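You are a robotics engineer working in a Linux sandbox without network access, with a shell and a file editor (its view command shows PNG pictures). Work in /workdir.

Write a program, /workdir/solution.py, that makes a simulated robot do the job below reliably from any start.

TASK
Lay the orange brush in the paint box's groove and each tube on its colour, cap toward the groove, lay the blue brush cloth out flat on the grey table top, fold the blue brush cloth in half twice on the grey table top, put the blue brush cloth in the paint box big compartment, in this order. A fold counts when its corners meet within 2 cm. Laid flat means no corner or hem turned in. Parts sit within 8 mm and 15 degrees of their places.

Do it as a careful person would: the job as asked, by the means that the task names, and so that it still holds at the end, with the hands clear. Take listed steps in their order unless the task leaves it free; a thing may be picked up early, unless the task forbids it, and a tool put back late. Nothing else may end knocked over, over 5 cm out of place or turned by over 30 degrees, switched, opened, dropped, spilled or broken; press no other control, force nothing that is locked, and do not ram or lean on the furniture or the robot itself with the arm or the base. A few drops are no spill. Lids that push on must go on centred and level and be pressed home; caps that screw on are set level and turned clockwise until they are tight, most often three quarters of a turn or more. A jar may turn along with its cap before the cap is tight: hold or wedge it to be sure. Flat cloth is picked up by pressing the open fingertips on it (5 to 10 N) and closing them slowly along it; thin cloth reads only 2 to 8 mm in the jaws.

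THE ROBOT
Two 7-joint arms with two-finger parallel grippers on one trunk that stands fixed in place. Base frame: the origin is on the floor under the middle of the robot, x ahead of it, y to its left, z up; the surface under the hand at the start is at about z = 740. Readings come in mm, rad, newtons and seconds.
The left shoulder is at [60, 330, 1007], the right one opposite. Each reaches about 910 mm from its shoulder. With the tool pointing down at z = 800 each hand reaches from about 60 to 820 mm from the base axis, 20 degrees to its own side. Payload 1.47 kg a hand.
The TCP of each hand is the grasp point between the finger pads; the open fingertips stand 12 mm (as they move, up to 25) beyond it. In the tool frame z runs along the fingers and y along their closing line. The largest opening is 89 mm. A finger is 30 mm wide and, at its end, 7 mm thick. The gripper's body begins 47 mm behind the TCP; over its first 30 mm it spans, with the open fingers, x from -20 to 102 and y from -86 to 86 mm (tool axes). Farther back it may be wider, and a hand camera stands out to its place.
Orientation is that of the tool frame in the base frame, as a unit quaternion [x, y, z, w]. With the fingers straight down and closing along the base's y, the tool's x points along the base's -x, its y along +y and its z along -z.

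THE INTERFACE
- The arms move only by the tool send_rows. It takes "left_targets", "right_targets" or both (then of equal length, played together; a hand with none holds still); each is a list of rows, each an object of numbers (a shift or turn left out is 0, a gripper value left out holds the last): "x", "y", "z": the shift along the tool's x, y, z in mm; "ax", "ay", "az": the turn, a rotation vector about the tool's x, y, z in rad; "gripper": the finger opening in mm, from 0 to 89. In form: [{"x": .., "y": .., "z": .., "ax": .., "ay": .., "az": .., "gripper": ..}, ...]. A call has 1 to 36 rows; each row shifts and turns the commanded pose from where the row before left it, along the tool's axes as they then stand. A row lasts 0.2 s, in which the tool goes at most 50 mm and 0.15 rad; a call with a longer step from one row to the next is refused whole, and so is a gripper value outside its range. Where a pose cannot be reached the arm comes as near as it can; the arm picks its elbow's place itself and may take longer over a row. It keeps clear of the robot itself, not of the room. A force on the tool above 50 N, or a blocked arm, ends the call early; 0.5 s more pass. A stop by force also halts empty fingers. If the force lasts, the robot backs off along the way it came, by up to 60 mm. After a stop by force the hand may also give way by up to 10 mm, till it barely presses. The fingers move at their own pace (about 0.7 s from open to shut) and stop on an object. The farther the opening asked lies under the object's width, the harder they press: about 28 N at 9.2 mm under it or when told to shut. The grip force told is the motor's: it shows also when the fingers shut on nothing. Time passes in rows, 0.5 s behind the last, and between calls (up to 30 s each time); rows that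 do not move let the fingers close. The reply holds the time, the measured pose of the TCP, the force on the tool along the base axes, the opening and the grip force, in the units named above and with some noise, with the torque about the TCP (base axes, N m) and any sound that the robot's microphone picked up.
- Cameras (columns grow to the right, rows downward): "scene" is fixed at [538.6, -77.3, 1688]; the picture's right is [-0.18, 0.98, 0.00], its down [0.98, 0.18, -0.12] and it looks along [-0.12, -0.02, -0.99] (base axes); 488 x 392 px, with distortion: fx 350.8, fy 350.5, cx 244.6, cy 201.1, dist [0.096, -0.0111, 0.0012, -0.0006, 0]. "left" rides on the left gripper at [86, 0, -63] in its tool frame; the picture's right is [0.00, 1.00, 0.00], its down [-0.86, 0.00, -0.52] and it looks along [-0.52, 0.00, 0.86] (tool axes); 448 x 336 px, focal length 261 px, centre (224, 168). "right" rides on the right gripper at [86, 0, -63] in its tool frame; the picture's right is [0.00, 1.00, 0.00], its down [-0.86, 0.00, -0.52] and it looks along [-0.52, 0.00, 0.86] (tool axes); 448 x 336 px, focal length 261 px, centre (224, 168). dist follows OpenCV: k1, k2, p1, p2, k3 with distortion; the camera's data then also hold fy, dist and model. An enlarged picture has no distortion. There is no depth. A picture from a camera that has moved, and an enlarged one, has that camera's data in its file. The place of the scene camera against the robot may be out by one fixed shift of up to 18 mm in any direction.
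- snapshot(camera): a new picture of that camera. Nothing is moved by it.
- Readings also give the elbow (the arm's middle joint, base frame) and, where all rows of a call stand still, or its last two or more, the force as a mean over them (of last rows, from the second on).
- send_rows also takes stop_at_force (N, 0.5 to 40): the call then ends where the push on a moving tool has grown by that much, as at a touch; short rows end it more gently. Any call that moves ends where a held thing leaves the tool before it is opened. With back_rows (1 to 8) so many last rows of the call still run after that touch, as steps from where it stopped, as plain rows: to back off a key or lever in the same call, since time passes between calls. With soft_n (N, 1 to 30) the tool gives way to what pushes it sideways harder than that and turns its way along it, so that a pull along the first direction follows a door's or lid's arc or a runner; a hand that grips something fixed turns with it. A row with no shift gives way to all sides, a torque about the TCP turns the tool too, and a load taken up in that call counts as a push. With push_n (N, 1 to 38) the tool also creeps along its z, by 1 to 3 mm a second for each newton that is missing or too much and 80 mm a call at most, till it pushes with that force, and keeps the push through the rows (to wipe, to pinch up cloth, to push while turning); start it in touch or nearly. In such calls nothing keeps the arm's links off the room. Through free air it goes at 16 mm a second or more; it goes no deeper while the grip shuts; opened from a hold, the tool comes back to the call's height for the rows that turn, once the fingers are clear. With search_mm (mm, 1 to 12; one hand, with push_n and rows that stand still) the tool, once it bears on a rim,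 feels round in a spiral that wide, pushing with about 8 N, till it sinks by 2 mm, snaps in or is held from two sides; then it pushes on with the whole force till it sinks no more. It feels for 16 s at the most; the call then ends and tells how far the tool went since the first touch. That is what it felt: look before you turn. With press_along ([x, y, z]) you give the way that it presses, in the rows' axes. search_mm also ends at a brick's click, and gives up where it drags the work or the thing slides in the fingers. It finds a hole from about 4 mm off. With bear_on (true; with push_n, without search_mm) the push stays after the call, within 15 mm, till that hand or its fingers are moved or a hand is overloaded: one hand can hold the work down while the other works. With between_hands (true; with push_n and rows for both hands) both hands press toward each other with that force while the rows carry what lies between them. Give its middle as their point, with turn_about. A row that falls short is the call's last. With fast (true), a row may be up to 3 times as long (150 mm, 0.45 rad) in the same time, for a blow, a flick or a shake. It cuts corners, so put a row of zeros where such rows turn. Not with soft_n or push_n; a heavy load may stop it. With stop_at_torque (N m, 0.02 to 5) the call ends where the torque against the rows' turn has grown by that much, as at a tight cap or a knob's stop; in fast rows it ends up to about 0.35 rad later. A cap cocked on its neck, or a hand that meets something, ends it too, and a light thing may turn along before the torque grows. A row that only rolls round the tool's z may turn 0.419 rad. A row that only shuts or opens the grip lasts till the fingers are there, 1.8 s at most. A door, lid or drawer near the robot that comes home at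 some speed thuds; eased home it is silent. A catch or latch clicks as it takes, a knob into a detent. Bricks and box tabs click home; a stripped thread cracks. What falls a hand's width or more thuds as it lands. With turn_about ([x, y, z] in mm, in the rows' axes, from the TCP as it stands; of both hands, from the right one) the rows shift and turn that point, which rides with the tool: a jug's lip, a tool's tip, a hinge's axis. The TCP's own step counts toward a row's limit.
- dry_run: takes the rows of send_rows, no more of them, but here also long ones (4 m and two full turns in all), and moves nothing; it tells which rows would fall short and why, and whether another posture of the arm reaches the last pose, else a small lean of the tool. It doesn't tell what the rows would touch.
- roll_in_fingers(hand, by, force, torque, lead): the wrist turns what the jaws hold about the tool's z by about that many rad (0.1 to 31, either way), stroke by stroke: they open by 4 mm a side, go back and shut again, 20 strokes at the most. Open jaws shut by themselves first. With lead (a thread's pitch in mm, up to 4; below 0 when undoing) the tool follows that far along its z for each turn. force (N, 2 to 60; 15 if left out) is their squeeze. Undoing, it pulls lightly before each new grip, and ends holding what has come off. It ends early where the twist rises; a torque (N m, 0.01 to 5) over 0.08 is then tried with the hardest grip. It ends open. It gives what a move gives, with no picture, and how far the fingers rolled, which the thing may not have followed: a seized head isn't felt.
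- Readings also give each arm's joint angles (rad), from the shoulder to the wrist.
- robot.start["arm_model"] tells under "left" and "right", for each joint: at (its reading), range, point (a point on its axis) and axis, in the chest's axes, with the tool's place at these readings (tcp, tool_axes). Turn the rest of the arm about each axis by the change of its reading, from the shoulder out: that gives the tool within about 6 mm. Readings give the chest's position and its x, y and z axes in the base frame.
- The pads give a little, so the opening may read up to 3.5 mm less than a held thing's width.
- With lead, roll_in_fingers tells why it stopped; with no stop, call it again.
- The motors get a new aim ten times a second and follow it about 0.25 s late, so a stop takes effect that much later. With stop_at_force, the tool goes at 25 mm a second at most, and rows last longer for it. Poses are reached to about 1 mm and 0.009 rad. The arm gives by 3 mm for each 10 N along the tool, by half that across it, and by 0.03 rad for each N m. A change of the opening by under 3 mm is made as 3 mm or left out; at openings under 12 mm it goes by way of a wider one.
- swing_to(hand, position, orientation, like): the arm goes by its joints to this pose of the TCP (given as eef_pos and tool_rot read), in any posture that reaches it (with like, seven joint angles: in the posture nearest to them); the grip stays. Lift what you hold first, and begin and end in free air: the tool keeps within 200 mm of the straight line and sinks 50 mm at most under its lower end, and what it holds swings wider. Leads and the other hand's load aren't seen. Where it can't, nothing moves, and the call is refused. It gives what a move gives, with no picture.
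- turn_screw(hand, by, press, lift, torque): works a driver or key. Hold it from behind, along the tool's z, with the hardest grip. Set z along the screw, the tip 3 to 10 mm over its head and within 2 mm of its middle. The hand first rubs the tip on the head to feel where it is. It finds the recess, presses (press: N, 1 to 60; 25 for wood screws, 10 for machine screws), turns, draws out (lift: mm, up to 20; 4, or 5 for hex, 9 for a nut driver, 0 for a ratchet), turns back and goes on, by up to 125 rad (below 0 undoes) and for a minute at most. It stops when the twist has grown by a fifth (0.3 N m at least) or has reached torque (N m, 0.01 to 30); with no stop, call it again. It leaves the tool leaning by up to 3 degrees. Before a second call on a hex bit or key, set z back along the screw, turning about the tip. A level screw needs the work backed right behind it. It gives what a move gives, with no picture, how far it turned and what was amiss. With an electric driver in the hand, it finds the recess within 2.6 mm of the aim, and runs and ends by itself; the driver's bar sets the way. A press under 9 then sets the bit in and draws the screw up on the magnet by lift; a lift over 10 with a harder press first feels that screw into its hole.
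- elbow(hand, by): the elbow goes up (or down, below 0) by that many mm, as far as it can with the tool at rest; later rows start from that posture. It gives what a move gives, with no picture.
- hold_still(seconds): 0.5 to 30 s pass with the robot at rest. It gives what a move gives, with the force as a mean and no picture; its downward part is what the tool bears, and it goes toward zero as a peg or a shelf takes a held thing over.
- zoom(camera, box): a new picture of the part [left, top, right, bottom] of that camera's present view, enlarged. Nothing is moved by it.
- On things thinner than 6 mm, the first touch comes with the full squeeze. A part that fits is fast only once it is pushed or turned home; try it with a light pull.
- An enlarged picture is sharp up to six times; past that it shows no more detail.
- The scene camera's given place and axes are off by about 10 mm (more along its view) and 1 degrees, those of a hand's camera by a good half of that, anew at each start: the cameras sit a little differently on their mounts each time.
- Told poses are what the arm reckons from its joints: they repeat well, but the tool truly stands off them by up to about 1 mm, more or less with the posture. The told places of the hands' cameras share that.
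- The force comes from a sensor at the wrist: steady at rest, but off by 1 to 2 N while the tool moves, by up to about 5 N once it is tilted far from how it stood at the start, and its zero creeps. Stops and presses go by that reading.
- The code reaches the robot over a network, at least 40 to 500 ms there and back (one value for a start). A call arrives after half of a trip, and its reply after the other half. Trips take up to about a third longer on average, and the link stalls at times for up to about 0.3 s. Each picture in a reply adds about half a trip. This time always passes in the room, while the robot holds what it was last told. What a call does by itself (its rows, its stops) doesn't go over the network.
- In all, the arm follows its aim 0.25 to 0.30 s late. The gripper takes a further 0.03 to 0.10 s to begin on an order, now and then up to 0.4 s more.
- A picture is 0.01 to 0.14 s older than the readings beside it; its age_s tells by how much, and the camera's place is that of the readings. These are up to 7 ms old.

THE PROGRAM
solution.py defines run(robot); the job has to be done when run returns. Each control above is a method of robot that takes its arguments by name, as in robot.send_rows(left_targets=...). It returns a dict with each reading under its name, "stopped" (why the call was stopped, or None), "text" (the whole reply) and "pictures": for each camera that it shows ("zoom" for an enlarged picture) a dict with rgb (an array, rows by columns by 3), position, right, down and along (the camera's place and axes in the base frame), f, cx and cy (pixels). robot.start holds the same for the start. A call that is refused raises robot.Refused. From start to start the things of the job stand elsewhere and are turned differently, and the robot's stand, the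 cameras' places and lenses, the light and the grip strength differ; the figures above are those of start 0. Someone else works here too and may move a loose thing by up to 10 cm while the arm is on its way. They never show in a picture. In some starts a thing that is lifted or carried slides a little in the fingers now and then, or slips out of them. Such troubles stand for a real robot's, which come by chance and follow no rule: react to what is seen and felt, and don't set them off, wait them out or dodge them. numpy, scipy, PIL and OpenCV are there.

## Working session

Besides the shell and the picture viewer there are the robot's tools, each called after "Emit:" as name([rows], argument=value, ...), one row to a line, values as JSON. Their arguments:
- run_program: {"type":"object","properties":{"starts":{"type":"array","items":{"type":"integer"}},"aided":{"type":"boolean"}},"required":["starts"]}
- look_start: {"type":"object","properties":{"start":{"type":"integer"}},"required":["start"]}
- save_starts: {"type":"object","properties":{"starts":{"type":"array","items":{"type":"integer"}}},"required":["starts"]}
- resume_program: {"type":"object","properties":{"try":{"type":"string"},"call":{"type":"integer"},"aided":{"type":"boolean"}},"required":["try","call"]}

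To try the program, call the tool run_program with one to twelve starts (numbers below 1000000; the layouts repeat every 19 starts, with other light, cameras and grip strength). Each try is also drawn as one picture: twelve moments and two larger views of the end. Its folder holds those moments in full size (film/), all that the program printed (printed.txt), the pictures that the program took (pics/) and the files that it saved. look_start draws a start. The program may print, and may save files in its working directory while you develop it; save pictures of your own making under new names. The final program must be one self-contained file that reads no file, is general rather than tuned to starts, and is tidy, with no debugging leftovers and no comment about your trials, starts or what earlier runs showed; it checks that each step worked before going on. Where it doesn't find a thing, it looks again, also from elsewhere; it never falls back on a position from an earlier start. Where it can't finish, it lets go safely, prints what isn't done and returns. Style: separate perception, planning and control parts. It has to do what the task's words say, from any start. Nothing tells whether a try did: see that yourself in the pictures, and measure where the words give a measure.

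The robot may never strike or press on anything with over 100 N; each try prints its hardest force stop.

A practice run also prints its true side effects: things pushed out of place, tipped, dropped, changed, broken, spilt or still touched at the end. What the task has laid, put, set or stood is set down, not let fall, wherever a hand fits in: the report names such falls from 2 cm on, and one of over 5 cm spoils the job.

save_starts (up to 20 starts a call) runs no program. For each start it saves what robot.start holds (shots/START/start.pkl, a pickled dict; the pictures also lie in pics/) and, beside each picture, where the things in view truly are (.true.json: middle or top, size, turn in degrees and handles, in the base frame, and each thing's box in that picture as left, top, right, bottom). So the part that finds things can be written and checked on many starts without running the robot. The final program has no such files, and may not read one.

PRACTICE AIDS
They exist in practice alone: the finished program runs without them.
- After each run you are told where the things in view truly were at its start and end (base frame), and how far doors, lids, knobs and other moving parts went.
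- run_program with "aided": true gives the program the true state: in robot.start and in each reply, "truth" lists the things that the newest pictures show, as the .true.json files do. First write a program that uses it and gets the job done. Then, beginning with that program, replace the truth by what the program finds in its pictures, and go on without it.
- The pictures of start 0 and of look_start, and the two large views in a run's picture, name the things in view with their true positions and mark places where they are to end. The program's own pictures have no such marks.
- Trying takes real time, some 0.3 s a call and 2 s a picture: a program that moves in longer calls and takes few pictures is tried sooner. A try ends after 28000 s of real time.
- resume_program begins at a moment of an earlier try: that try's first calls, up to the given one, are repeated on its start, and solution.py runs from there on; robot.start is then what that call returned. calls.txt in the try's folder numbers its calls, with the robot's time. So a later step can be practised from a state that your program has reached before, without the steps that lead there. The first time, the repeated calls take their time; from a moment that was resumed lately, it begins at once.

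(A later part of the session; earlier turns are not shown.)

```bash
cd /workdir && wc -l src/*.py && cat src/f_plan.py
```

```text
  128 src/a_head.py
  189 src/b_view.py
  156 src/c_box.py
   78 src/d_parts.py
  141 src/e_cloth.py
  472 src/f_plan.py
  215 src/g_control.py
  294 src/h_job.py
 1673 total
# ======================================================================================================================
# Planning
# ======================================================================================================================

HOVER_Z = TABLE_Z + 125.0
TRAVEL_Z = TABLE_Z + 260.0


def lean_matrix(lean):
    return Rotation.from_rotvec([lean[1], -lean[0], 0.0]).as_matrix()


class Pose:
    """A pose of the TCP. The yaw is the heading of the tool's -x with the fingers down, counted on through full turns
    as the wrist does; the lean is the way and angle by which the fingers point off the vertical."""

    def __init__(self, p, yaw, lean=(0.0, 0.0), opening=None):
        self.p = np.array(p, float)
        self.yaw = float(yaw)
        self.lean = np.array(lean, float)
        self.opening = opening

    @property
    def axes(self):
        c, s = heading(self.yaw)
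        return lean_matrix(self.lean) @ np.array([[-c, -s, 0.0], [-s, c, 0.0], [0.0, 0.0, -1.0]])

    def at_height(self, z, opening=None):
        return Pose(at(self.p, z), self.yaw, self.lean, opening)

    def raised(self, dz, opening=None):
        return self.at_height(self.p[2] + dz, opening)

    def toward(self, other, share):
        return Pose(self.p + (other.p - self.p) * share, self.yaw + (other.yaw - self.yaw) * share,
                    self.lean + (other.lean - self.lean) * share, other.opening)


def finger_length(opening):
    """How far the fingertips stand beyond the TCP; they swing on links, and reach farthest when nearly shut."""
    return math.sqrt(55.0 ** 2 - (opening / 2 - 9) ** 2) - 30.04


def wrist_middle(hand, xy):
    """The yaw in the middle of the wrist's range, which is a little under a full turn wide."""
    return angle_of(np.asarray(xy)[:2] - SHOULDER[hand][:2]) + SIDE[hand] * PI


def wrist_yaw(hand, xy, yaw):
    middle = wrist_middle(hand, xy)
    return middle + wrap(yaw - middle)


def reach_lean(hand, p):
    """The least outward lean of the fingers with which the arm reaches a point."""
    out = np.asarray(p)[:2] - SHOULDER[hand][:2]
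    for lean in np.arange(0.0, 1.0, 0.02):
        c, s = heading(lean)
        if math.hypot(np.linalg.norm(out) - 247 * s - 76 * c, p[2] + 247 * c - 76 * s - SHOULDER[hand][2]) < 638:
            break
    return unit(out) * lean


def air_pose(hand, xy, z, yaw, opening=None):
    return Pose(at(xy, z), yaw, reach_lean(hand, at(xy, z)), opening)


def tip_pose(hand, xy, z, yaw, span, lean=(0.0, 0.0), opening=None):
    """The pose that has the middle of the fingertips, span apart, over xy and their lowest edge at z."""
    pose = Pose((0, 0, 0), yaw, reach_lean(hand, at(xy, z + 24)) + lean, opening)
    axes = pose.axes
    pose.p = at(xy, z + abs(axes[2, 0]) * 15 + abs(axes[2, 1]) * (span / 2 + 7)) - axes[:, 2] * finger_length(span)
    return pose


def camera_pose(hand, xy, height, yaw=PI, lean=CAMERA_LEAN):
    """The pose that has the hand's camera that high over a point; at the full lean it looks straight down."""
    pose = Pose((0, 0, 0), wrist_yaw(hand, xy, yaw), -heading(yaw) * lean, OPEN)
    pose.p = at(xy, TABLE_Z + height) - pose.axes @ CAMERA_IN_TOOL
    return pose


def easy_posture(hand, pose):
    """Joint angles with the elbow over the line from the shoulder to the hand, far from the joints' ends."""
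    azimuth = angle_of(pose.p[:2] - SHOULDER[hand][:2])
    return [-SIDE[hand] * azimuth, 0.3, 0.0, 1.6, 0.0, 1.4, SIDE[hand] * (pose.yaw - wrist_middle(hand, pose.p))]


def rest_pose(hand, yaw=None):
    """Out of the other hand's way and of the cameras' view."""
    xy = SHOULDER[hand][:2] + (270, 230 * SIDE[hand])
    middle = wrist_middle(hand, xy)
    return Pose(at(xy, TRAVEL_Z), middle if yaw is None else np.clip(yaw, middle - 2.6, middle + 2.6), opening=OPEN)


def calibration_poses(hand, box):
    """Views of the labels from different heights and sides, after the one from straight above."""
    def over(u, v, height, turn, lean):
        return camera_pose(hand, box.to_base((u, v)), height, box.yaw + turn, lean)

    if hand == "left":
        return [over(-75, -60, 240, PI / 2, 0.25), over(-20, 0, 190, PI, 0.0), over(-75, 60, 240, -PI / 2, 0.25)]
    return [over(-75, 40, 240, -PI / 2, 0.25)]


# ---- The brush and the tubes ----

def part_goal(name, place, box, slots):
    if name == BRUSH:
        return box.moved(GROOVE_U, 0, PI / 2 if wrap(place.yaw - box.yaw) > 0 else -PI / 2)
    return box.moved(SLOT_U, SLOT_V[slots[name]])


def sits_at(name, place, goal, mm, rad):
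    return place.near(goal, mm, rad, PI if name == BRUSH else 2 * PI)


def half_length(name):
    return BRUSH_HALF if name == BRUSH else TUBE_HALF


def part_section(name, along):
    """The height of the axis, the half width and the half height along a part that lies on the box's floor."""
    if name == BRUSH:
        return BRUSH_Z, brush_half_width(along), brush_half_width(along)
    return TUBE_Z + 0.13 * along, tube_half_width(along), np.interp(along, (-47, 0, 34, 40), (1, 8, 12.5, 9))


def part_points(name, place):
    """Points under the middle of a part."""
    along = np.arange(4 - half_length(name), half_length(name) - 4, 2.0)
    return place.to_base(np.vstack([np.c_[along, share * part_section(name, along)[1]]
                                    for share in np.linspace(-0.7, 0.7, 5)]))


def part_faces(name, place, points):
    """For points of the plane: where along a part they lie, and the heights of its two sides (NaN beside it)."""
    along, across = place.to_own(points).T
    axis, width, height = part_section(name, along)
    depth = np.where((abs(along) < half_length(name)) & (abs(across) < width), height, np.nan)
    depth *= np.sqrt(np.maximum(1 - (across / width) ** 2, 0))
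    return along, np.maximum(axis - depth, FLOOR_Z), axis + depth


def box_height(box, points):
    """The height of the box's top surface, or of the table, at points of the plane."""
    u, v = box.to_own(points).T
    out = np.maximum(abs(u) - BOX_HALF[0], abs(v) - BOX_HALF[1])
    rib = (abs(u[:, None] - STRIP_U).min(1) < 1.5) | ((u < STRIP_U[0]) & (abs(v[:, None] - DIVIDER_V).min(1) < 1.5))
    return np.select([out > 0, out > -BOX_WALL, rib], [TABLE_Z, RIM_Z, RIB_Z], FLOOR_Z)


class Layout:
    """The box and the parts in and round it, as a height map. Of two parts that overlap, the later one is on top."""

    def __init__(self, box, parts):
        self.box = box
        self.parts = {}
        self.rises = {}
        for name, place in parts.items():
            self.rises[name] = self._resting_rise(name, place)
            self.parts[name] = place

    def _resting_rise(self, name, place):
        """How far above the box's floor a part rests on what is under it, as a function of the place along it."""
        points = part_points(name, place)
        along, under, _ = part_faces(name, place, points)
        slopes = np.linspace(-0.4, 0.4, 81)
        middles = (self.height(points) - under - slopes[:, None] * along).max(1)
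        best = np.argmin(middles + 5 * abs(slopes))
        return np.poly1d([slopes[best], middles[best]])

    def top(self, name, points):
        along, _, upper = part_faces(name, self.parts[name], points)
        return np.nan_to_num(upper + self.rises[name](along), nan=TABLE_Z)

    def height(self, points, without=None):
        return np.max([box_height(self.box, points)]
                      + [self.top(name, points) for name in self.parts if name != without], 0)

    def is_free(self, name, place):
        """Whether no other part takes up that place."""
        points = part_points(name, place)
        return np.mean(self.height(points, name) > box_height(self.box, points)) < 0.03

    def is_covered(self, name):
        points = part_points(name, self.parts[name])
        return any(np.mean(self.top(other, points) > self.top(name, points) + 5) > 0.03 for other in self.parts)

    def lowest_tips(self, name, grip, opening, margin):
        """How low the fingertips can go and shut at a grip. A finger is 7 mm thick at its end, and 13 from 8 mm up."""
        lowest = []
        for thickness, above in ((7.0, 0.0), (13.0, 8.0)):
            across = np.linspace(0.3 * opening, opening / 2 + thickness + margin, 12)
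            points = grip.to_base(grid(np.linspace(-15 - margin, 15 + margin, 17), np.r_[across, -across]))
            lowest.append(self.height(points, name).max() + 1.5 - above)
        return max(lowest)


class Hold(NamedTuple):
    """Where the fingers' middle stands along a part and where they touch it, how far below its axis their tips go, and
    by how much they may stay higher than that."""
    along: float
    touch: float
    depth: float
    slack: float


BRUSH_HOLDS = [Hold(along, math.copysign(max(abs(along) - 15, 0), along), 2.5, 2.0)
               for along in (0, 15, -15, 30, -30, 50, -50)]
TUBE_HOLDS = [Hold(along, along - 15, 2.0, 1.5) for along in (16, 8, 24, 0)] + [Hold(55, 46, 5.0, 3.5)]

# How much wider than the part the fingers open, and how far off its axis they stand. The brush rolls out of their way.
BRUSH_FITS = grid((7, 5), np.arange(-6, 6.1, 1.0))
TUBE_FITS = [(play, share * play) for play, share in grid((12, 8, 5), (0.0, -0.25, 0.25, -0.45, 0.45))]


class Transfer(NamedTuple):
    """How a part is taken, carried and laid down. A touch may stop the fingers up to slack above the taking pose."""
    take: Pose
    slack: float
    opening: float
    width: float
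    way: list
    lay: Pose


def plan_transfer(hand, name, layout, goal, misses, crowding):
    """The best way to bring a part to its goal, or None where the fingers have no room. After misses they try another
    hold, and deeper. With some crowding (mm) they may come down on the flanks of other things and wedge them aside."""
    place, rise = layout.parts[name], layout.rises[name]
    holds, fits = (BRUSH_HOLDS, BRUSH_FITS) if name == BRUSH else (TUBE_HOLDS, TUBE_FITS)
    liked = (0, 0, 50, -50) if name == BRUSH else (16, 55)
    options = []
    for hold in holds:
        axis, half_width, _ = part_section(name, hold.touch)
        width, above = 2 * float(half_width), rise(hold.touch)
        deep = axis + above - hold.depth
        lay_cost, spot, lay_tips = min(lay_options(name, layout, goal, hold.along, width), key=lambda option: option[0])
        for play, shift in fits:
            grip = place.moved(hold.along, shift)
            lack = layout.lowest_tips(name, grip, width + play, 1.5) - deep
            if lack <= hold.slack + crowding and wrist_yaws(hand, grip, spot):
                tips = deep + np.clip(lack, -np.clip(above, 0, min(5 + 3 * misses, 12)), hold.slack)
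                cost = (0.15 * abs(hold.along - liked[misses % len(liked)]) - 0.5 * play + 0.4 * abs(shift)
                        + max(lack, 0) + lay_cost)
                options.append((cost, grip, tips, spot, max(lay_tips, tips - above + 1.0), play, width,
                                deep + hold.slack))
    if not options:
        return None
    _, grip, tips, spot, lay_tips, play, width, highest = min(options, key=lambda option: option[0])
    yaws = wrist_yaws(hand, grip, spot)
    take = air_pose(hand, grip.xy, tips + finger_length(width), yaws[0])
    lay = air_pose(hand, spot.xy, lay_tips + finger_length(width), yaws[1])
    lift = max(32.0 - rise([-half_length(name), half_length(name)]).min(), 12.0)
    way = carrying_way(hand, layout.box, take, lay, max(take.p[2] + lift, RIM_Z + 4 + finger_length(width)))
    return Transfer(take, max(highest - tips, 1.5) + crowding, width + play, width, way, lay)


def carrying_way(hand, box, take, lay, z):
    """Low, and well inside the walls while the hand turns, so that a part that slips falls neither far nor out."""
    u, v = box.to_own(take.toward(lay, 0.6).p)
    clear_v = BOX_HALF[1] - 70 * min(abs(lay.yaw - take.yaw), 1.0)
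    turned = air_pose(hand, box.to_base((u, np.clip(v, -clear_v, clear_v))), z, take.toward(lay, 0.8).yaw)
    return [take.at_height(z), turned, lay.at_height(z)]


def wrist_yaws(hand, grip, spot):
    """The yaws for taking and laying a part, both within the wrist's range, or None."""
    for flip in (PI, 0.0):
        yaws = [wrist_yaw(hand, place.xy, place.yaw + flip) for place in (grip, spot)]
        if all(abs(yaw - wrist_middle(hand, place.xy)) < PI - 0.2 for yaw, place in zip(yaws, (grip, spot))):
            return yaws
    return None


def lay_options(name, layout, goal, along, width):
    """(cost, place of the grip, fingertip height): by a wall a tube is turned a little to make room for a finger."""
    for aside in (0.0,) if name == BRUSH else (0.0, 5.0, -5.0):
        spot = goal.moved(along, aside, aside / (TUBE_HALF + along) if aside else 0.0)
        tips = max(RIB_Z + 1.5, layout.lowest_tips(name, spot, width + 4, 0.3))
        yield 0.7 * abs(aside) + 0.5 * (tips - RIB_Z), spot, tips


def plan_nudge(name, layout, goal):
    """For a part in its own groove or slot but not far enough along: (fingertip track, its height), or
    None."""
    place, rise = layout.parts[name], layout.rises[name](16.0)
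    along, across = goal.to_own(place.xy)
    if not (3 < abs(along) < 30 and abs(across) < 7 and rise < 5 and sits_at(name, place, goal, 31, 0.15)):
        return None
    axis, _, height = part_section(name, 16.0)
    return [place.to_base((16, 0)), place.to_base((16, 0)) - along * goal.axes[0]], axis + height + rise


# ---- The cloth ----

SPINE_X = 386.0


def covers_box(cloth, box, margin=10.0):
    return bool(np.any(np.all(abs(box.to_own(cloth.rim)) < BOX_HALF + margin, axis=1)))


def tracks_off_box(cloth, box):
    """For each hand, where it presses on the cloth beyond the box and where it slides to, to draw the cloth off."""
    own = box.to_own(cloth.corners)
    aside = np.clip(cloth.centre[1] - 60, -100, 90) - cloth.centre[1]
    tracks = {}
    for hand, near, far in (("left", NEAR_LEFT, FAR_LEFT), ("right", NEAR_RIGHT, FAR_RIGHT)):
        hem = own[far] - own[near]
        press = (own[near] + hem * max(BOX_HALF[0] + 69 - own[near][0], 25) / hem[0]
                 - SIDE[hand] * 45 * left_of(unit(hem)))
        tracks[hand] = list(box.to_base([press, press + (max(BOX_HALF[0] + 52 - own[near][0], 0), aside)]))
    return tracks


def folding_place(box):
    """The middle of the flat cloth's near hem: to the right of the box, where both hands reach all of the cloth."""
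    y = box.to_base(BOX_HALF * [(1, -1), (-1, -1)])[:, 1].min() - 43 - CLOTH_SIDES[1] / 2
    return np.array([260.0 if y < -230 else 280.0, y])


def bezier(points, count):
    points, order = np.array(points, float), len(points) - 1
    return [sum(math.comb(order, i) * t ** i * (1 - t) ** (order - i) * points[i] for i in range(order + 1))
            for t in np.linspace(0, 1, count)]


def tracks_to_spread(cloth, goal):
    """For each hand, a track from a near corner: round the box, then toward the robot, which draws the cloth flat."""
    left, right = cloth.inside(NEAR_LEFT, 22, 20), cloth.inside(NEAR_RIGHT, 20, 22)
    start, end = (left + right) / 2, goal + (20, 0)
    bend = (start[0], end[1] - np.clip(start[1] - end[1], -10, 10))
    middles = bezier([start, bend, bend, (max(start[0] - 60, end[0]), end[1])], 5) + [end]
    spans = np.linspace(distance(left, right) / 2, CLOTH_SIDES[1] / 2 - 22.5, len(middles))
    angles = np.linspace(angle_of(left - right), PI / 2, len(middles))
    return {hand: [m + SIDE[hand] * s * heading(a) for m, s, a in zip(middles, spans, angles)] for hand in HANDS}


def tracks_to_smooth(cloth):
    """For each hand, a track from a far corner, away from the robot and out to the cloth's full width."""
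    left, right = cloth.inside(FAR_LEFT, 22, 25), cloth.inside(FAR_RIGHT, 25, 22)
    end, span = (left + right) / 2 + (80, 0), np.array([0, CLOTH_SIDES[1] / 2 - 25])
    return {"left": [left, end + span], "right": [right, end - span]}


def pat(hand, xy, yaw):
    """The shut fingers come down on a pucker of the cloth, and go up again."""
    return [tip_pose(hand, xy, TABLE_Z + up, yaw, 0, opening=0) for up in (55, 55, 50, 14, 6, 2, 2, 8, 100)]


class Pinch(NamedTuple):
    """How a hand takes up flat cloth: where, along which line and from what opening its fingers shut, and what they
    read at least when they have all the layers. Set on the cloth, two fingers raise a ridge of its top layer alone. At
    an edge, the outer finger stands on the table and pushes all layers against the inner one."""
    hand: str
    held: np.ndarray
    inward: np.ndarray
    yaw: float
    opening: float
    at_edge: bool
    force: float
    least: float

    def middle(self, opening):
        return self.held - self.at_edge * self.inward * (max(opening, 6.0) / 2 - 3.0)

    def pose(self, opening, dz=0.0):
        lean = self.at_edge * self.inward * math.asin(2.0 / (max(opening, 24.0) + 7))
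        return tip_pose(self.hand, self.middle(opening), TABLE_Z + 3 + dz, self.yaw, self.opening, lean, opening)

    def closing(self):
        poses = [self.pose(opening) for opening in np.r_[np.linspace(self.opening, 0, 9), 0, 0]]
        return [pose.at_height(poses[0].p[2], pose.opening) for pose in poses]

    def undoing(self):
        poses = [self.pose(opening, up) for opening, up in ((20, 6), (35, 6), (self.opening, 8), (self.opening, 60))]
        return poses + pat(self.hand, self.middle(0.8 * self.opening), self.yaw)


def jaw_yaw(line, near):
    """The yaw, nearest to a given one, at which the fingers shut along a line."""
    return near + wrap(angle_of(line) - PI / 2 - near, PI)


class Handling(NamedTuple):
    """One hand's work on the cloth: the pinch, the way with the cloth in hand, and the way out as the fingers open."""
    pinch: Pinch
    way: list
    out: list


# The opening fingers go on over a pinched edge that is laid down, and leave it flat: (ahead, up, lean, opening).
WAY_OUT = ((3, 0, 1, 14), (10, 1, 1, 30), (22, 6, 0.8, 45), (38, 25, 0.4, 45), (38, 100, 0, 45))


# The openings with which the fingers raise a ridge of flat cloth, and how far inside the hem, in the order of trying.
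RIDGES = ((48.0, 24.0), (64.0, 24.0), (56.0, 17.0))


def first_fold(cloth, attempt):
    """The hands lift the cloth by the middles of its long hems till it hangs doubled, and lay it down toward the robot,
    leaning only so far that the wrists stay bent. Then they pat the ends of the fold, which the pinch has dented."""
    opening, inset = RIDGES[attempt % len(RIDGES)]
    ahead = unit(cloth.side(FAR_LEFT) - cloth.side(NEAR_RIGHT))
    hang = (CLOTH_SIDES[0] - opening) / 2 + 6
    run = 1.5 * hang

    def handling(hand, middle):
        inward = unit(cloth.centre - middle)
        held = middle + inset * inward
        goal = held + (SPINE_X + opening / 2 - cloth.centre[0], 0)
        pinch = Pinch(hand, held, ahead, jaw_yaw(ahead, SIDE[hand] * 1.5 * PI), opening, at_edge=False,
                      force=7 + attempt // 2, least=1.8)

        def pose(on, up, lean=0.0, opening=None):
            return tip_pose(hand, goal + on * ahead, TABLE_Z + up, pinch.yaw, opening or 6, -0.2 * lean * ahead,
                            opening)

        way = [tip_pose(hand, held, TABLE_Z + 0.6 * hang, pinch.yaw, 6), pose(-run - 30, hang + 25), pose(-run, hang),
               pose(-0.45 * run, 0.45 * hang, 0.5), pose(-18, 14, 1), pose(0, 8, 1)]
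        out = [pose(on, 8 + up, lean, opening) for on, up, lean, opening in WAY_OUT[:-1]]
        dent = goal + (opening / 2 - 20) * ahead + (17 - inset) * inward
        return Handling(pinch, way, out + pat(hand, dent, pinch.yaw))

    return {"left": handling("left", cloth.middle(FAR_LEFT)), "right": handling("right", cloth.middle(NEAR_RIGHT))}


def second_fold(cloth, attempt):
    """One hand takes both layers of the left hem in the middle, turns them over and lays them on the right hem.
    It turns a little on the way, since the stiffer folded edge takes up more length in the bend."""
    bite = 57.0
    inward = unit(cloth.side(NEAR_LEFT) - cloth.side(FAR_RIGHT))
    start = cloth.inside(FAR_LEFT, 90, 0) + (bite - 3) * inward
    end = cloth.inside(FAR_RIGHT, 0, 90) - (bite - 4) * inward
    pinch = Pinch("right", start, inward, jaw_yaw(inward, -PI), opening=bite + 11, at_edge=True,
                  force=9 + min(attempt, 3), least=3.0)

    def pose(xy, up, share, opening=None):
        return tip_pose("right", xy, TABLE_Z + 10 + up, pinch.yaw + 0.12 * share, opening or 6, -0.75 * share * inward,
                        opening)

    arc = ((0.12, 38), (0.3, 77), (0.5, 90), (0.75, 58), (0.9, 22), (1, 0))
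    out = ((3.5, 0, 1, 14), (14, 0.5, 0.8, 35), (26, 1, 0.6, 53), (47, 3, 0.4, 53), (67, 28, 0.2, 53), (47, 90, 0, 53))
    return {"right": Handling(pinch, [pose(start + share * (end - start), up, share) for share, up in arc],
                              [pose(end + on * inward, up, share, opening) for on, up, share, opening in out])}


def carry_to_box(cloth, attempt, box):
    """The folded cloth is taken by the corner where its folds cross, which ties all layers together. It is drawn low
    over the box's wall, since they would fan out if it hung, and at last along its diagonal, which sets it straight."""
    bite = 65.0
    corner, tip = cloth.corners[NEAR_LEFT], cloth.corners[FAR_RIGHT]
    inward = unit(tip - corner)
    held = corner + (bite - 3) * inward
    lying = Place(cloth.centre, angle_of(cloth.side(NEAR_RIGHT) - cloth.side(FAR_LEFT)))
    (u0, v0), (u1, v1) = box.to_own(held), lying.to_own(held) + (COMPARTMENT_U + 6, 5)
    turn = wrap(box.yaw - lying.yaw)
    hand = min(HANDS, key=lambda hand: max(distance(p, SHOULDER[hand][:2]) for p in (held, box.to_base((u1, v1)))))
    yaw = jaw_yaw(inward, wrist_middle(hand, box.to_base((u0, v0 / 2))))
    pinch = Pinch(hand, held, inward, yaw, opening=bite + 8, at_edge=True, force=12 + min(attempt, 3), least=3.2)

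    def pose(u, v, up, twist, lean=0.0, opening=None, on=0.0):
        back = heading(angle_of(inward) + turn + twist)
        return tip_pose(hand, box.to_base((u, v)) - on * back, TABLE_Z + up, yaw + turn + twist, opening or 8,
                        0.2 * lean * back, opening)

    way = [pose(u0, v0 + 40, 52, -turn), pose(COMPARTMENT_U, -190, 52, -0.3),
           pose(COMPARTMENT_U + 40, v1 - 120, 52, -0.3), pose(u1 + 17, v1 - 15, 47, 0.12), pose(u1, v1, 18, 0.12, 1)]
    out = [pose(u1, v1, 18 + up, 0.12, lean, opening, on) for on, up, lean, opening in WAY_OUT]
    return {hand: Handling(pinch, way, out)}
```

```bash
cd /workdir && cat src/g_control.py
```

```text
# ======================================================================================================================
# Control
# ======================================================================================================================

class Unfinished(Exception):
    """A step cannot be done."""


class Arms:
    """Drives the two hands by poses in the base frame."""

    def __init__(self, robot):
        self.robot = robot
        self.reading = robot.start
        self.aims = {hand: self.pose(hand) for hand in HANDS}

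    def pose(self, hand):
        axes = Rotation.from_quat(self.reading[f"{hand}_tool_rot"]).as_matrix()
        p = np.array(self.reading[f"{hand}_eef_pos"], float)
        lean = unit(axes[:2, 2]) * math.acos(min(1.0, -axes[2, 2]))
        yaw = angle_of((lean_matrix(lean).T @ axes)[:, 1]) - PI / 2
        wrist = wrist_middle(hand, p) + SIDE[hand] * self.reading[f"{hand}_joint angles"][6]
        return Pose(p, wrist + wrap(yaw - wrist), lean)

    def opening(self, hand):
        return self.reading[f"{hand}_opening"]

    @staticmethod
    def rows(poses):
        """The steps from each pose to the next, in the tool's axes."""
        rows = []
        for a, b in zip(poses, poses[1:]):
            step = np.r_[a.axes.T @ (b.p - a.p), Rotation.from_matrix(a.axes.T @ b.axes).as_rotvec()]
            rows.append(dict(zip(("x", "y", "z", "ax", "ay", "az"), step.tolist())))
            if b.opening is not None:
                rows[-1]["gripper"] = float(b.opening)
        return rows

    def play(self, paths, **options):
        """Plays a row for each step of each hand's path. True if nothing stopped them and none fell short."""
        count = max(len(path) for path in paths.values()) - 1
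        size = math.ceil(count / math.ceil(count / 36))
        compared = slice(2 if "push_n" in options else 3)
        for first in range(0, count, size):
            parts = {hand: path[first:first + size + 1] for hand, path in paths.items()}
            self.reading = self.robot.send_rows(**{f"{hand}_targets": self.rows(part) for hand, part in parts.items()},
                                                **options)
            done = not self.reading["stopped"] and all(
                distance(self.pose(hand).p[compared], part[-1].p[compared]) < 8 for hand, part in parts.items())
            if not done:
                break
        for hand, path in paths.items():
            pose, end = self.pose(hand), path[-1]
            there = done and not options and distance(pose.p, end.p) < 2.5 and abs(pose.axes - end.axes).max() < 0.02
            self.aims[hand] = end.raised(0.0) if there else pose
        return done

    def move(self, ways, step=45.0, **options):
        """Takes the hands through their poses together, by at most step mm a row."""
        paths = {hand: [self.aims[hand]] for hand in ways}
        for stage in zip(*ways.values()):
            legs = [(paths[hand], paths[hand][-1], pose) for hand, pose in zip(ways, stage)]
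            count = max(max(distance(a.p, b.p) / step, (abs(b.yaw - a.yaw) + distance(a.lean, b.lean)) / 0.14)
                        for _, a, b in legs)
            count = max(1, math.ceil(count - 1e-6))
            for path, a, b in legs:
                path += [a.toward(b, (k + 1) / count) for k in range(count)]
        return self.play(paths, **options)

    def go(self, hand, *poses, step=45.0, **options):
        return self.move({hand: poses}, step, **options)

    def grip(self, hands, openings, **options):
        return self.play({hand: [self.aims[hand]] + [self.aims[hand].raised(0.0, o) for o in openings]
                          for hand in hands}, **options)

    def is_at(self, hand, goal, mm):
        pose = self.pose(hand)
        return distance(pose.p, goal.p) < mm and abs(pose.axes - goal.axes).max() < 0.015 * mm

    def is_wound(self, hand, twist):
        """Whether the shoulder is near its end, or the upper arm twisted by more than so much."""
        joints = self.reading[f"{hand}_joint angles"]
        return abs(joints[0]) > 2.2 or abs(joints[2]) > twist

    def rise(self, hand):
        """Up to the travelling height, and outward first if the arm is cramped. True if the hand is well clear then."""
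        for out in (0, 60):
            here = self.aims[hand]
            xy = here.p[:2] + out * unit(here.p[:2] - SHOULDER[hand][:2])
            self.go(hand, Pose(at(xy, here.p[2] + out / 2), here.yaw, here.lean),
                    air_pose(hand, xy, max(here.p[2], TRAVEL_Z), here.yaw))
            if self.aims[hand].p[2] > TRAVEL_Z - 60:
                return True
        return False

    def unwind(self, hand, goal):
        """Changes the arm's posture high over the table, and comes down to the goal."""
        if not self.rise(hand):
            return
        above = air_pose(hand, goal.p[:2], TRAVEL_Z, goal.yaw) if goal.p[2] < TRAVEL_Z else goal
        with suppress(self.robot.Refused):
            self.reading = self.robot.swing_to(hand=hand, position=above.p.tolist(), like=easy_posture(hand, above),
                                               orientation=Rotation.from_matrix(above.axes).as_quat().tolist())
        self.aims[hand] = self.pose(hand)
        self.go(hand, goal)

    def route(self, hand, goal):
        """The way to a goal above all that lies on the table."""
        here = self.aims[hand]
        up = air_pose(hand, here.p[:2], HOVER_Z, here.yaw) if here.p[2] < HOVER_Z - 10 else here
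        return [up, goal.at_height(max(goal.p[2], HOVER_Z), goal.opening), goal]

    def travel(self, goals, twist=PI):
        """Takes the hands to their goals. True if they got there."""
        for _ in range(2):
            self.move({hand: self.route(hand, goal) for hand, goal in goals.items()})
            if all(self.is_at(hand, goal, 2.5) for hand, goal in goals.items()):
                break
        for hand, goal in goals.items():
            if self.is_wound(hand, twist) or not self.is_at(hand, goal, 6):
                self.unwind(hand, goal)
        return all(self.is_at(hand, goal, 6) for hand, goal in goals.items())

    def hover(self, goals, twist=PI):
        """Takes the hands to where their work begins, after an idle one has made way."""
        self.rest(*(hand for hand in HANDS if hand not in goals))
        if not self.travel(goals, twist):
            self.rest(*goals)
            if not self.travel(goals, twist):
                raise Unfinished("the hands cannot get there")

    def rest(self, *hands):
        goals = {hand: rest_pose(hand, self.aims[hand].yaw) for hand in hands}
        goals = {hand: goal for hand, goal in goals.items() if distance(goal.p, self.aims[hand].p) > 10}
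        if goals:
            self.travel(goals)

    def set_down(self, hands):
        """Lowers what the hands still hold, where they are, and lets go of it."""
        for hand in hands:
            if self.reading[f"{hand}_finger_force"] > 5 and self.opening(hand) > 1.2:
                self.go(hand, self.aims[hand].at_height(TABLE_Z + 35), step=5, stop_at_force=4)
                self.let_go(hand, min(self.opening(hand) + 12, OPEN))

    def clear(self):
        self.set_down(HANDS)
        self.rest(*HANDS)

    # ---- The brush and the tubes ----

    def take(self, hand, plan, aside=0.0):
        """From above a part: down round it, grip and lift. True if it is in the fingers."""
        pose = Pose(plan.take.p + aside * plan.take.axes[:, 1], plan.take.yaw, plan.take.lean)
        self.go(hand, pose.raised(45, plan.opening), pose.at_height(max(pose.p[2] + 16, RIM_Z + 30)), step=20)
        if not self.go(hand, pose, step=4, stop_at_force=4) and self.pose(hand).p[2] > pose.p[2] + plan.slack:
            self.go(hand, pose.raised(45), step=20)
            return False
        self.grip([hand], [plan.width, plan.width - 9.5, plan.width - 9.5])
        if not self.holds(hand, plan):
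            self.let_go(hand, plan.opening)
            return False
        return self.go(hand, plan.way[0], step=12) and self.holds(hand, plan)

    def holds(self, hand, plan):
        return plan.width - 6.5 < self.opening(hand) < plan.width + 9

    def lay(self, hand, plan):
        """Carries the part to its place and sets it down; if the way is barred, it is set down there."""
        arrived = self.go(hand, *plan.way[1:], step=30)
        if self.holds(hand, plan):
            self.go(hand, plan.lay if arrived else self.aims[hand].at_height(plan.lay.p[2]), step=5, stop_at_force=5)
        self.let_go(hand, max(self.opening(hand), plan.width) + 4.5)

    def let_go(self, hand, opening):
        self.grip([hand], [opening, opening])
        self.go(hand, self.aims[hand].raised(45), step=15)

    def slide(self, tracks, yaws, step, top=TABLE_Z, force=5):
        """From above the tracks' starts: presses the shut fingers on what lies there and draws it along them."""
        def touching(hand, xy, dz):
            return tip_pose(hand, xy, top + dz, yaws[hand], 0.0, opening=0.0)

        self.move({hand: [touching(hand, track[0], 35)] for hand, track in tracks.items()}, 25)
        self.move({hand: [touching(hand, track[0], 4)] for hand, track in tracks.items()}, 12)
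        self.grip(tracks, [0] * 4, push_n=force)
        dz = {hand: self.aims[hand].p[2] - touching(hand, track[0], 0).p[2] for hand, track in tracks.items()}
        self.move({hand: [touching(hand, xy, dz[hand]) for xy in track[1:]] for hand, track in tracks.items()}, step,
                  push_n=force)
        self.move({hand: [air_pose(hand, self.aims[hand].p[:2], HOVER_Z, yaws[hand])] for hand in tracks}, 30)

    # ---- The cloth ----

    def pinch(self, pinches):
        """From above the cloth: presses on it, shuts slowly and lifts a little. True if every hand has its layers."""
        force = max(pinch.force for pinch in pinches.values())
        self.move({hand: [pinch.pose(pinch.opening, 35)] for hand, pinch in pinches.items()}, 25)
        self.move({hand: [pinch.pose(pinch.opening, 4)] for hand, pinch in pinches.items()}, 12)
        self.grip(pinches, [None] * 5, push_n=force)
        self.play({hand: pinch.closing() for hand, pinch in pinches.items()}, push_n=force)
        self.play({hand: [self.aims[hand].raised(up) for up in (0, 1, 2, 3, 4, 5, 6, 11, 16, 16)] for hand in pinches})
        return all(self.opening(hand) > pinch.least for hand, pinch in pinches.items())

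    def undo(self, pinches):
        self.move({hand: [self.aims[hand].raised(-9)] for hand in pinches}, 9)
        self.move({hand: pinch.undoing() for hand, pinch in pinches.items()}, 12)

    def handle(self, work):
        """With the cloth in hand: brings it to its place and lets go."""
        self.move({hand: handling.way for hand, handling in work.items()}, 14)
        if all(self.is_at(hand, handling.way[-1], 40) for hand, handling in work.items()):
            self.move({hand: handling.out for hand, handling in work.items()}, 12)
        self.set_down(work)
```

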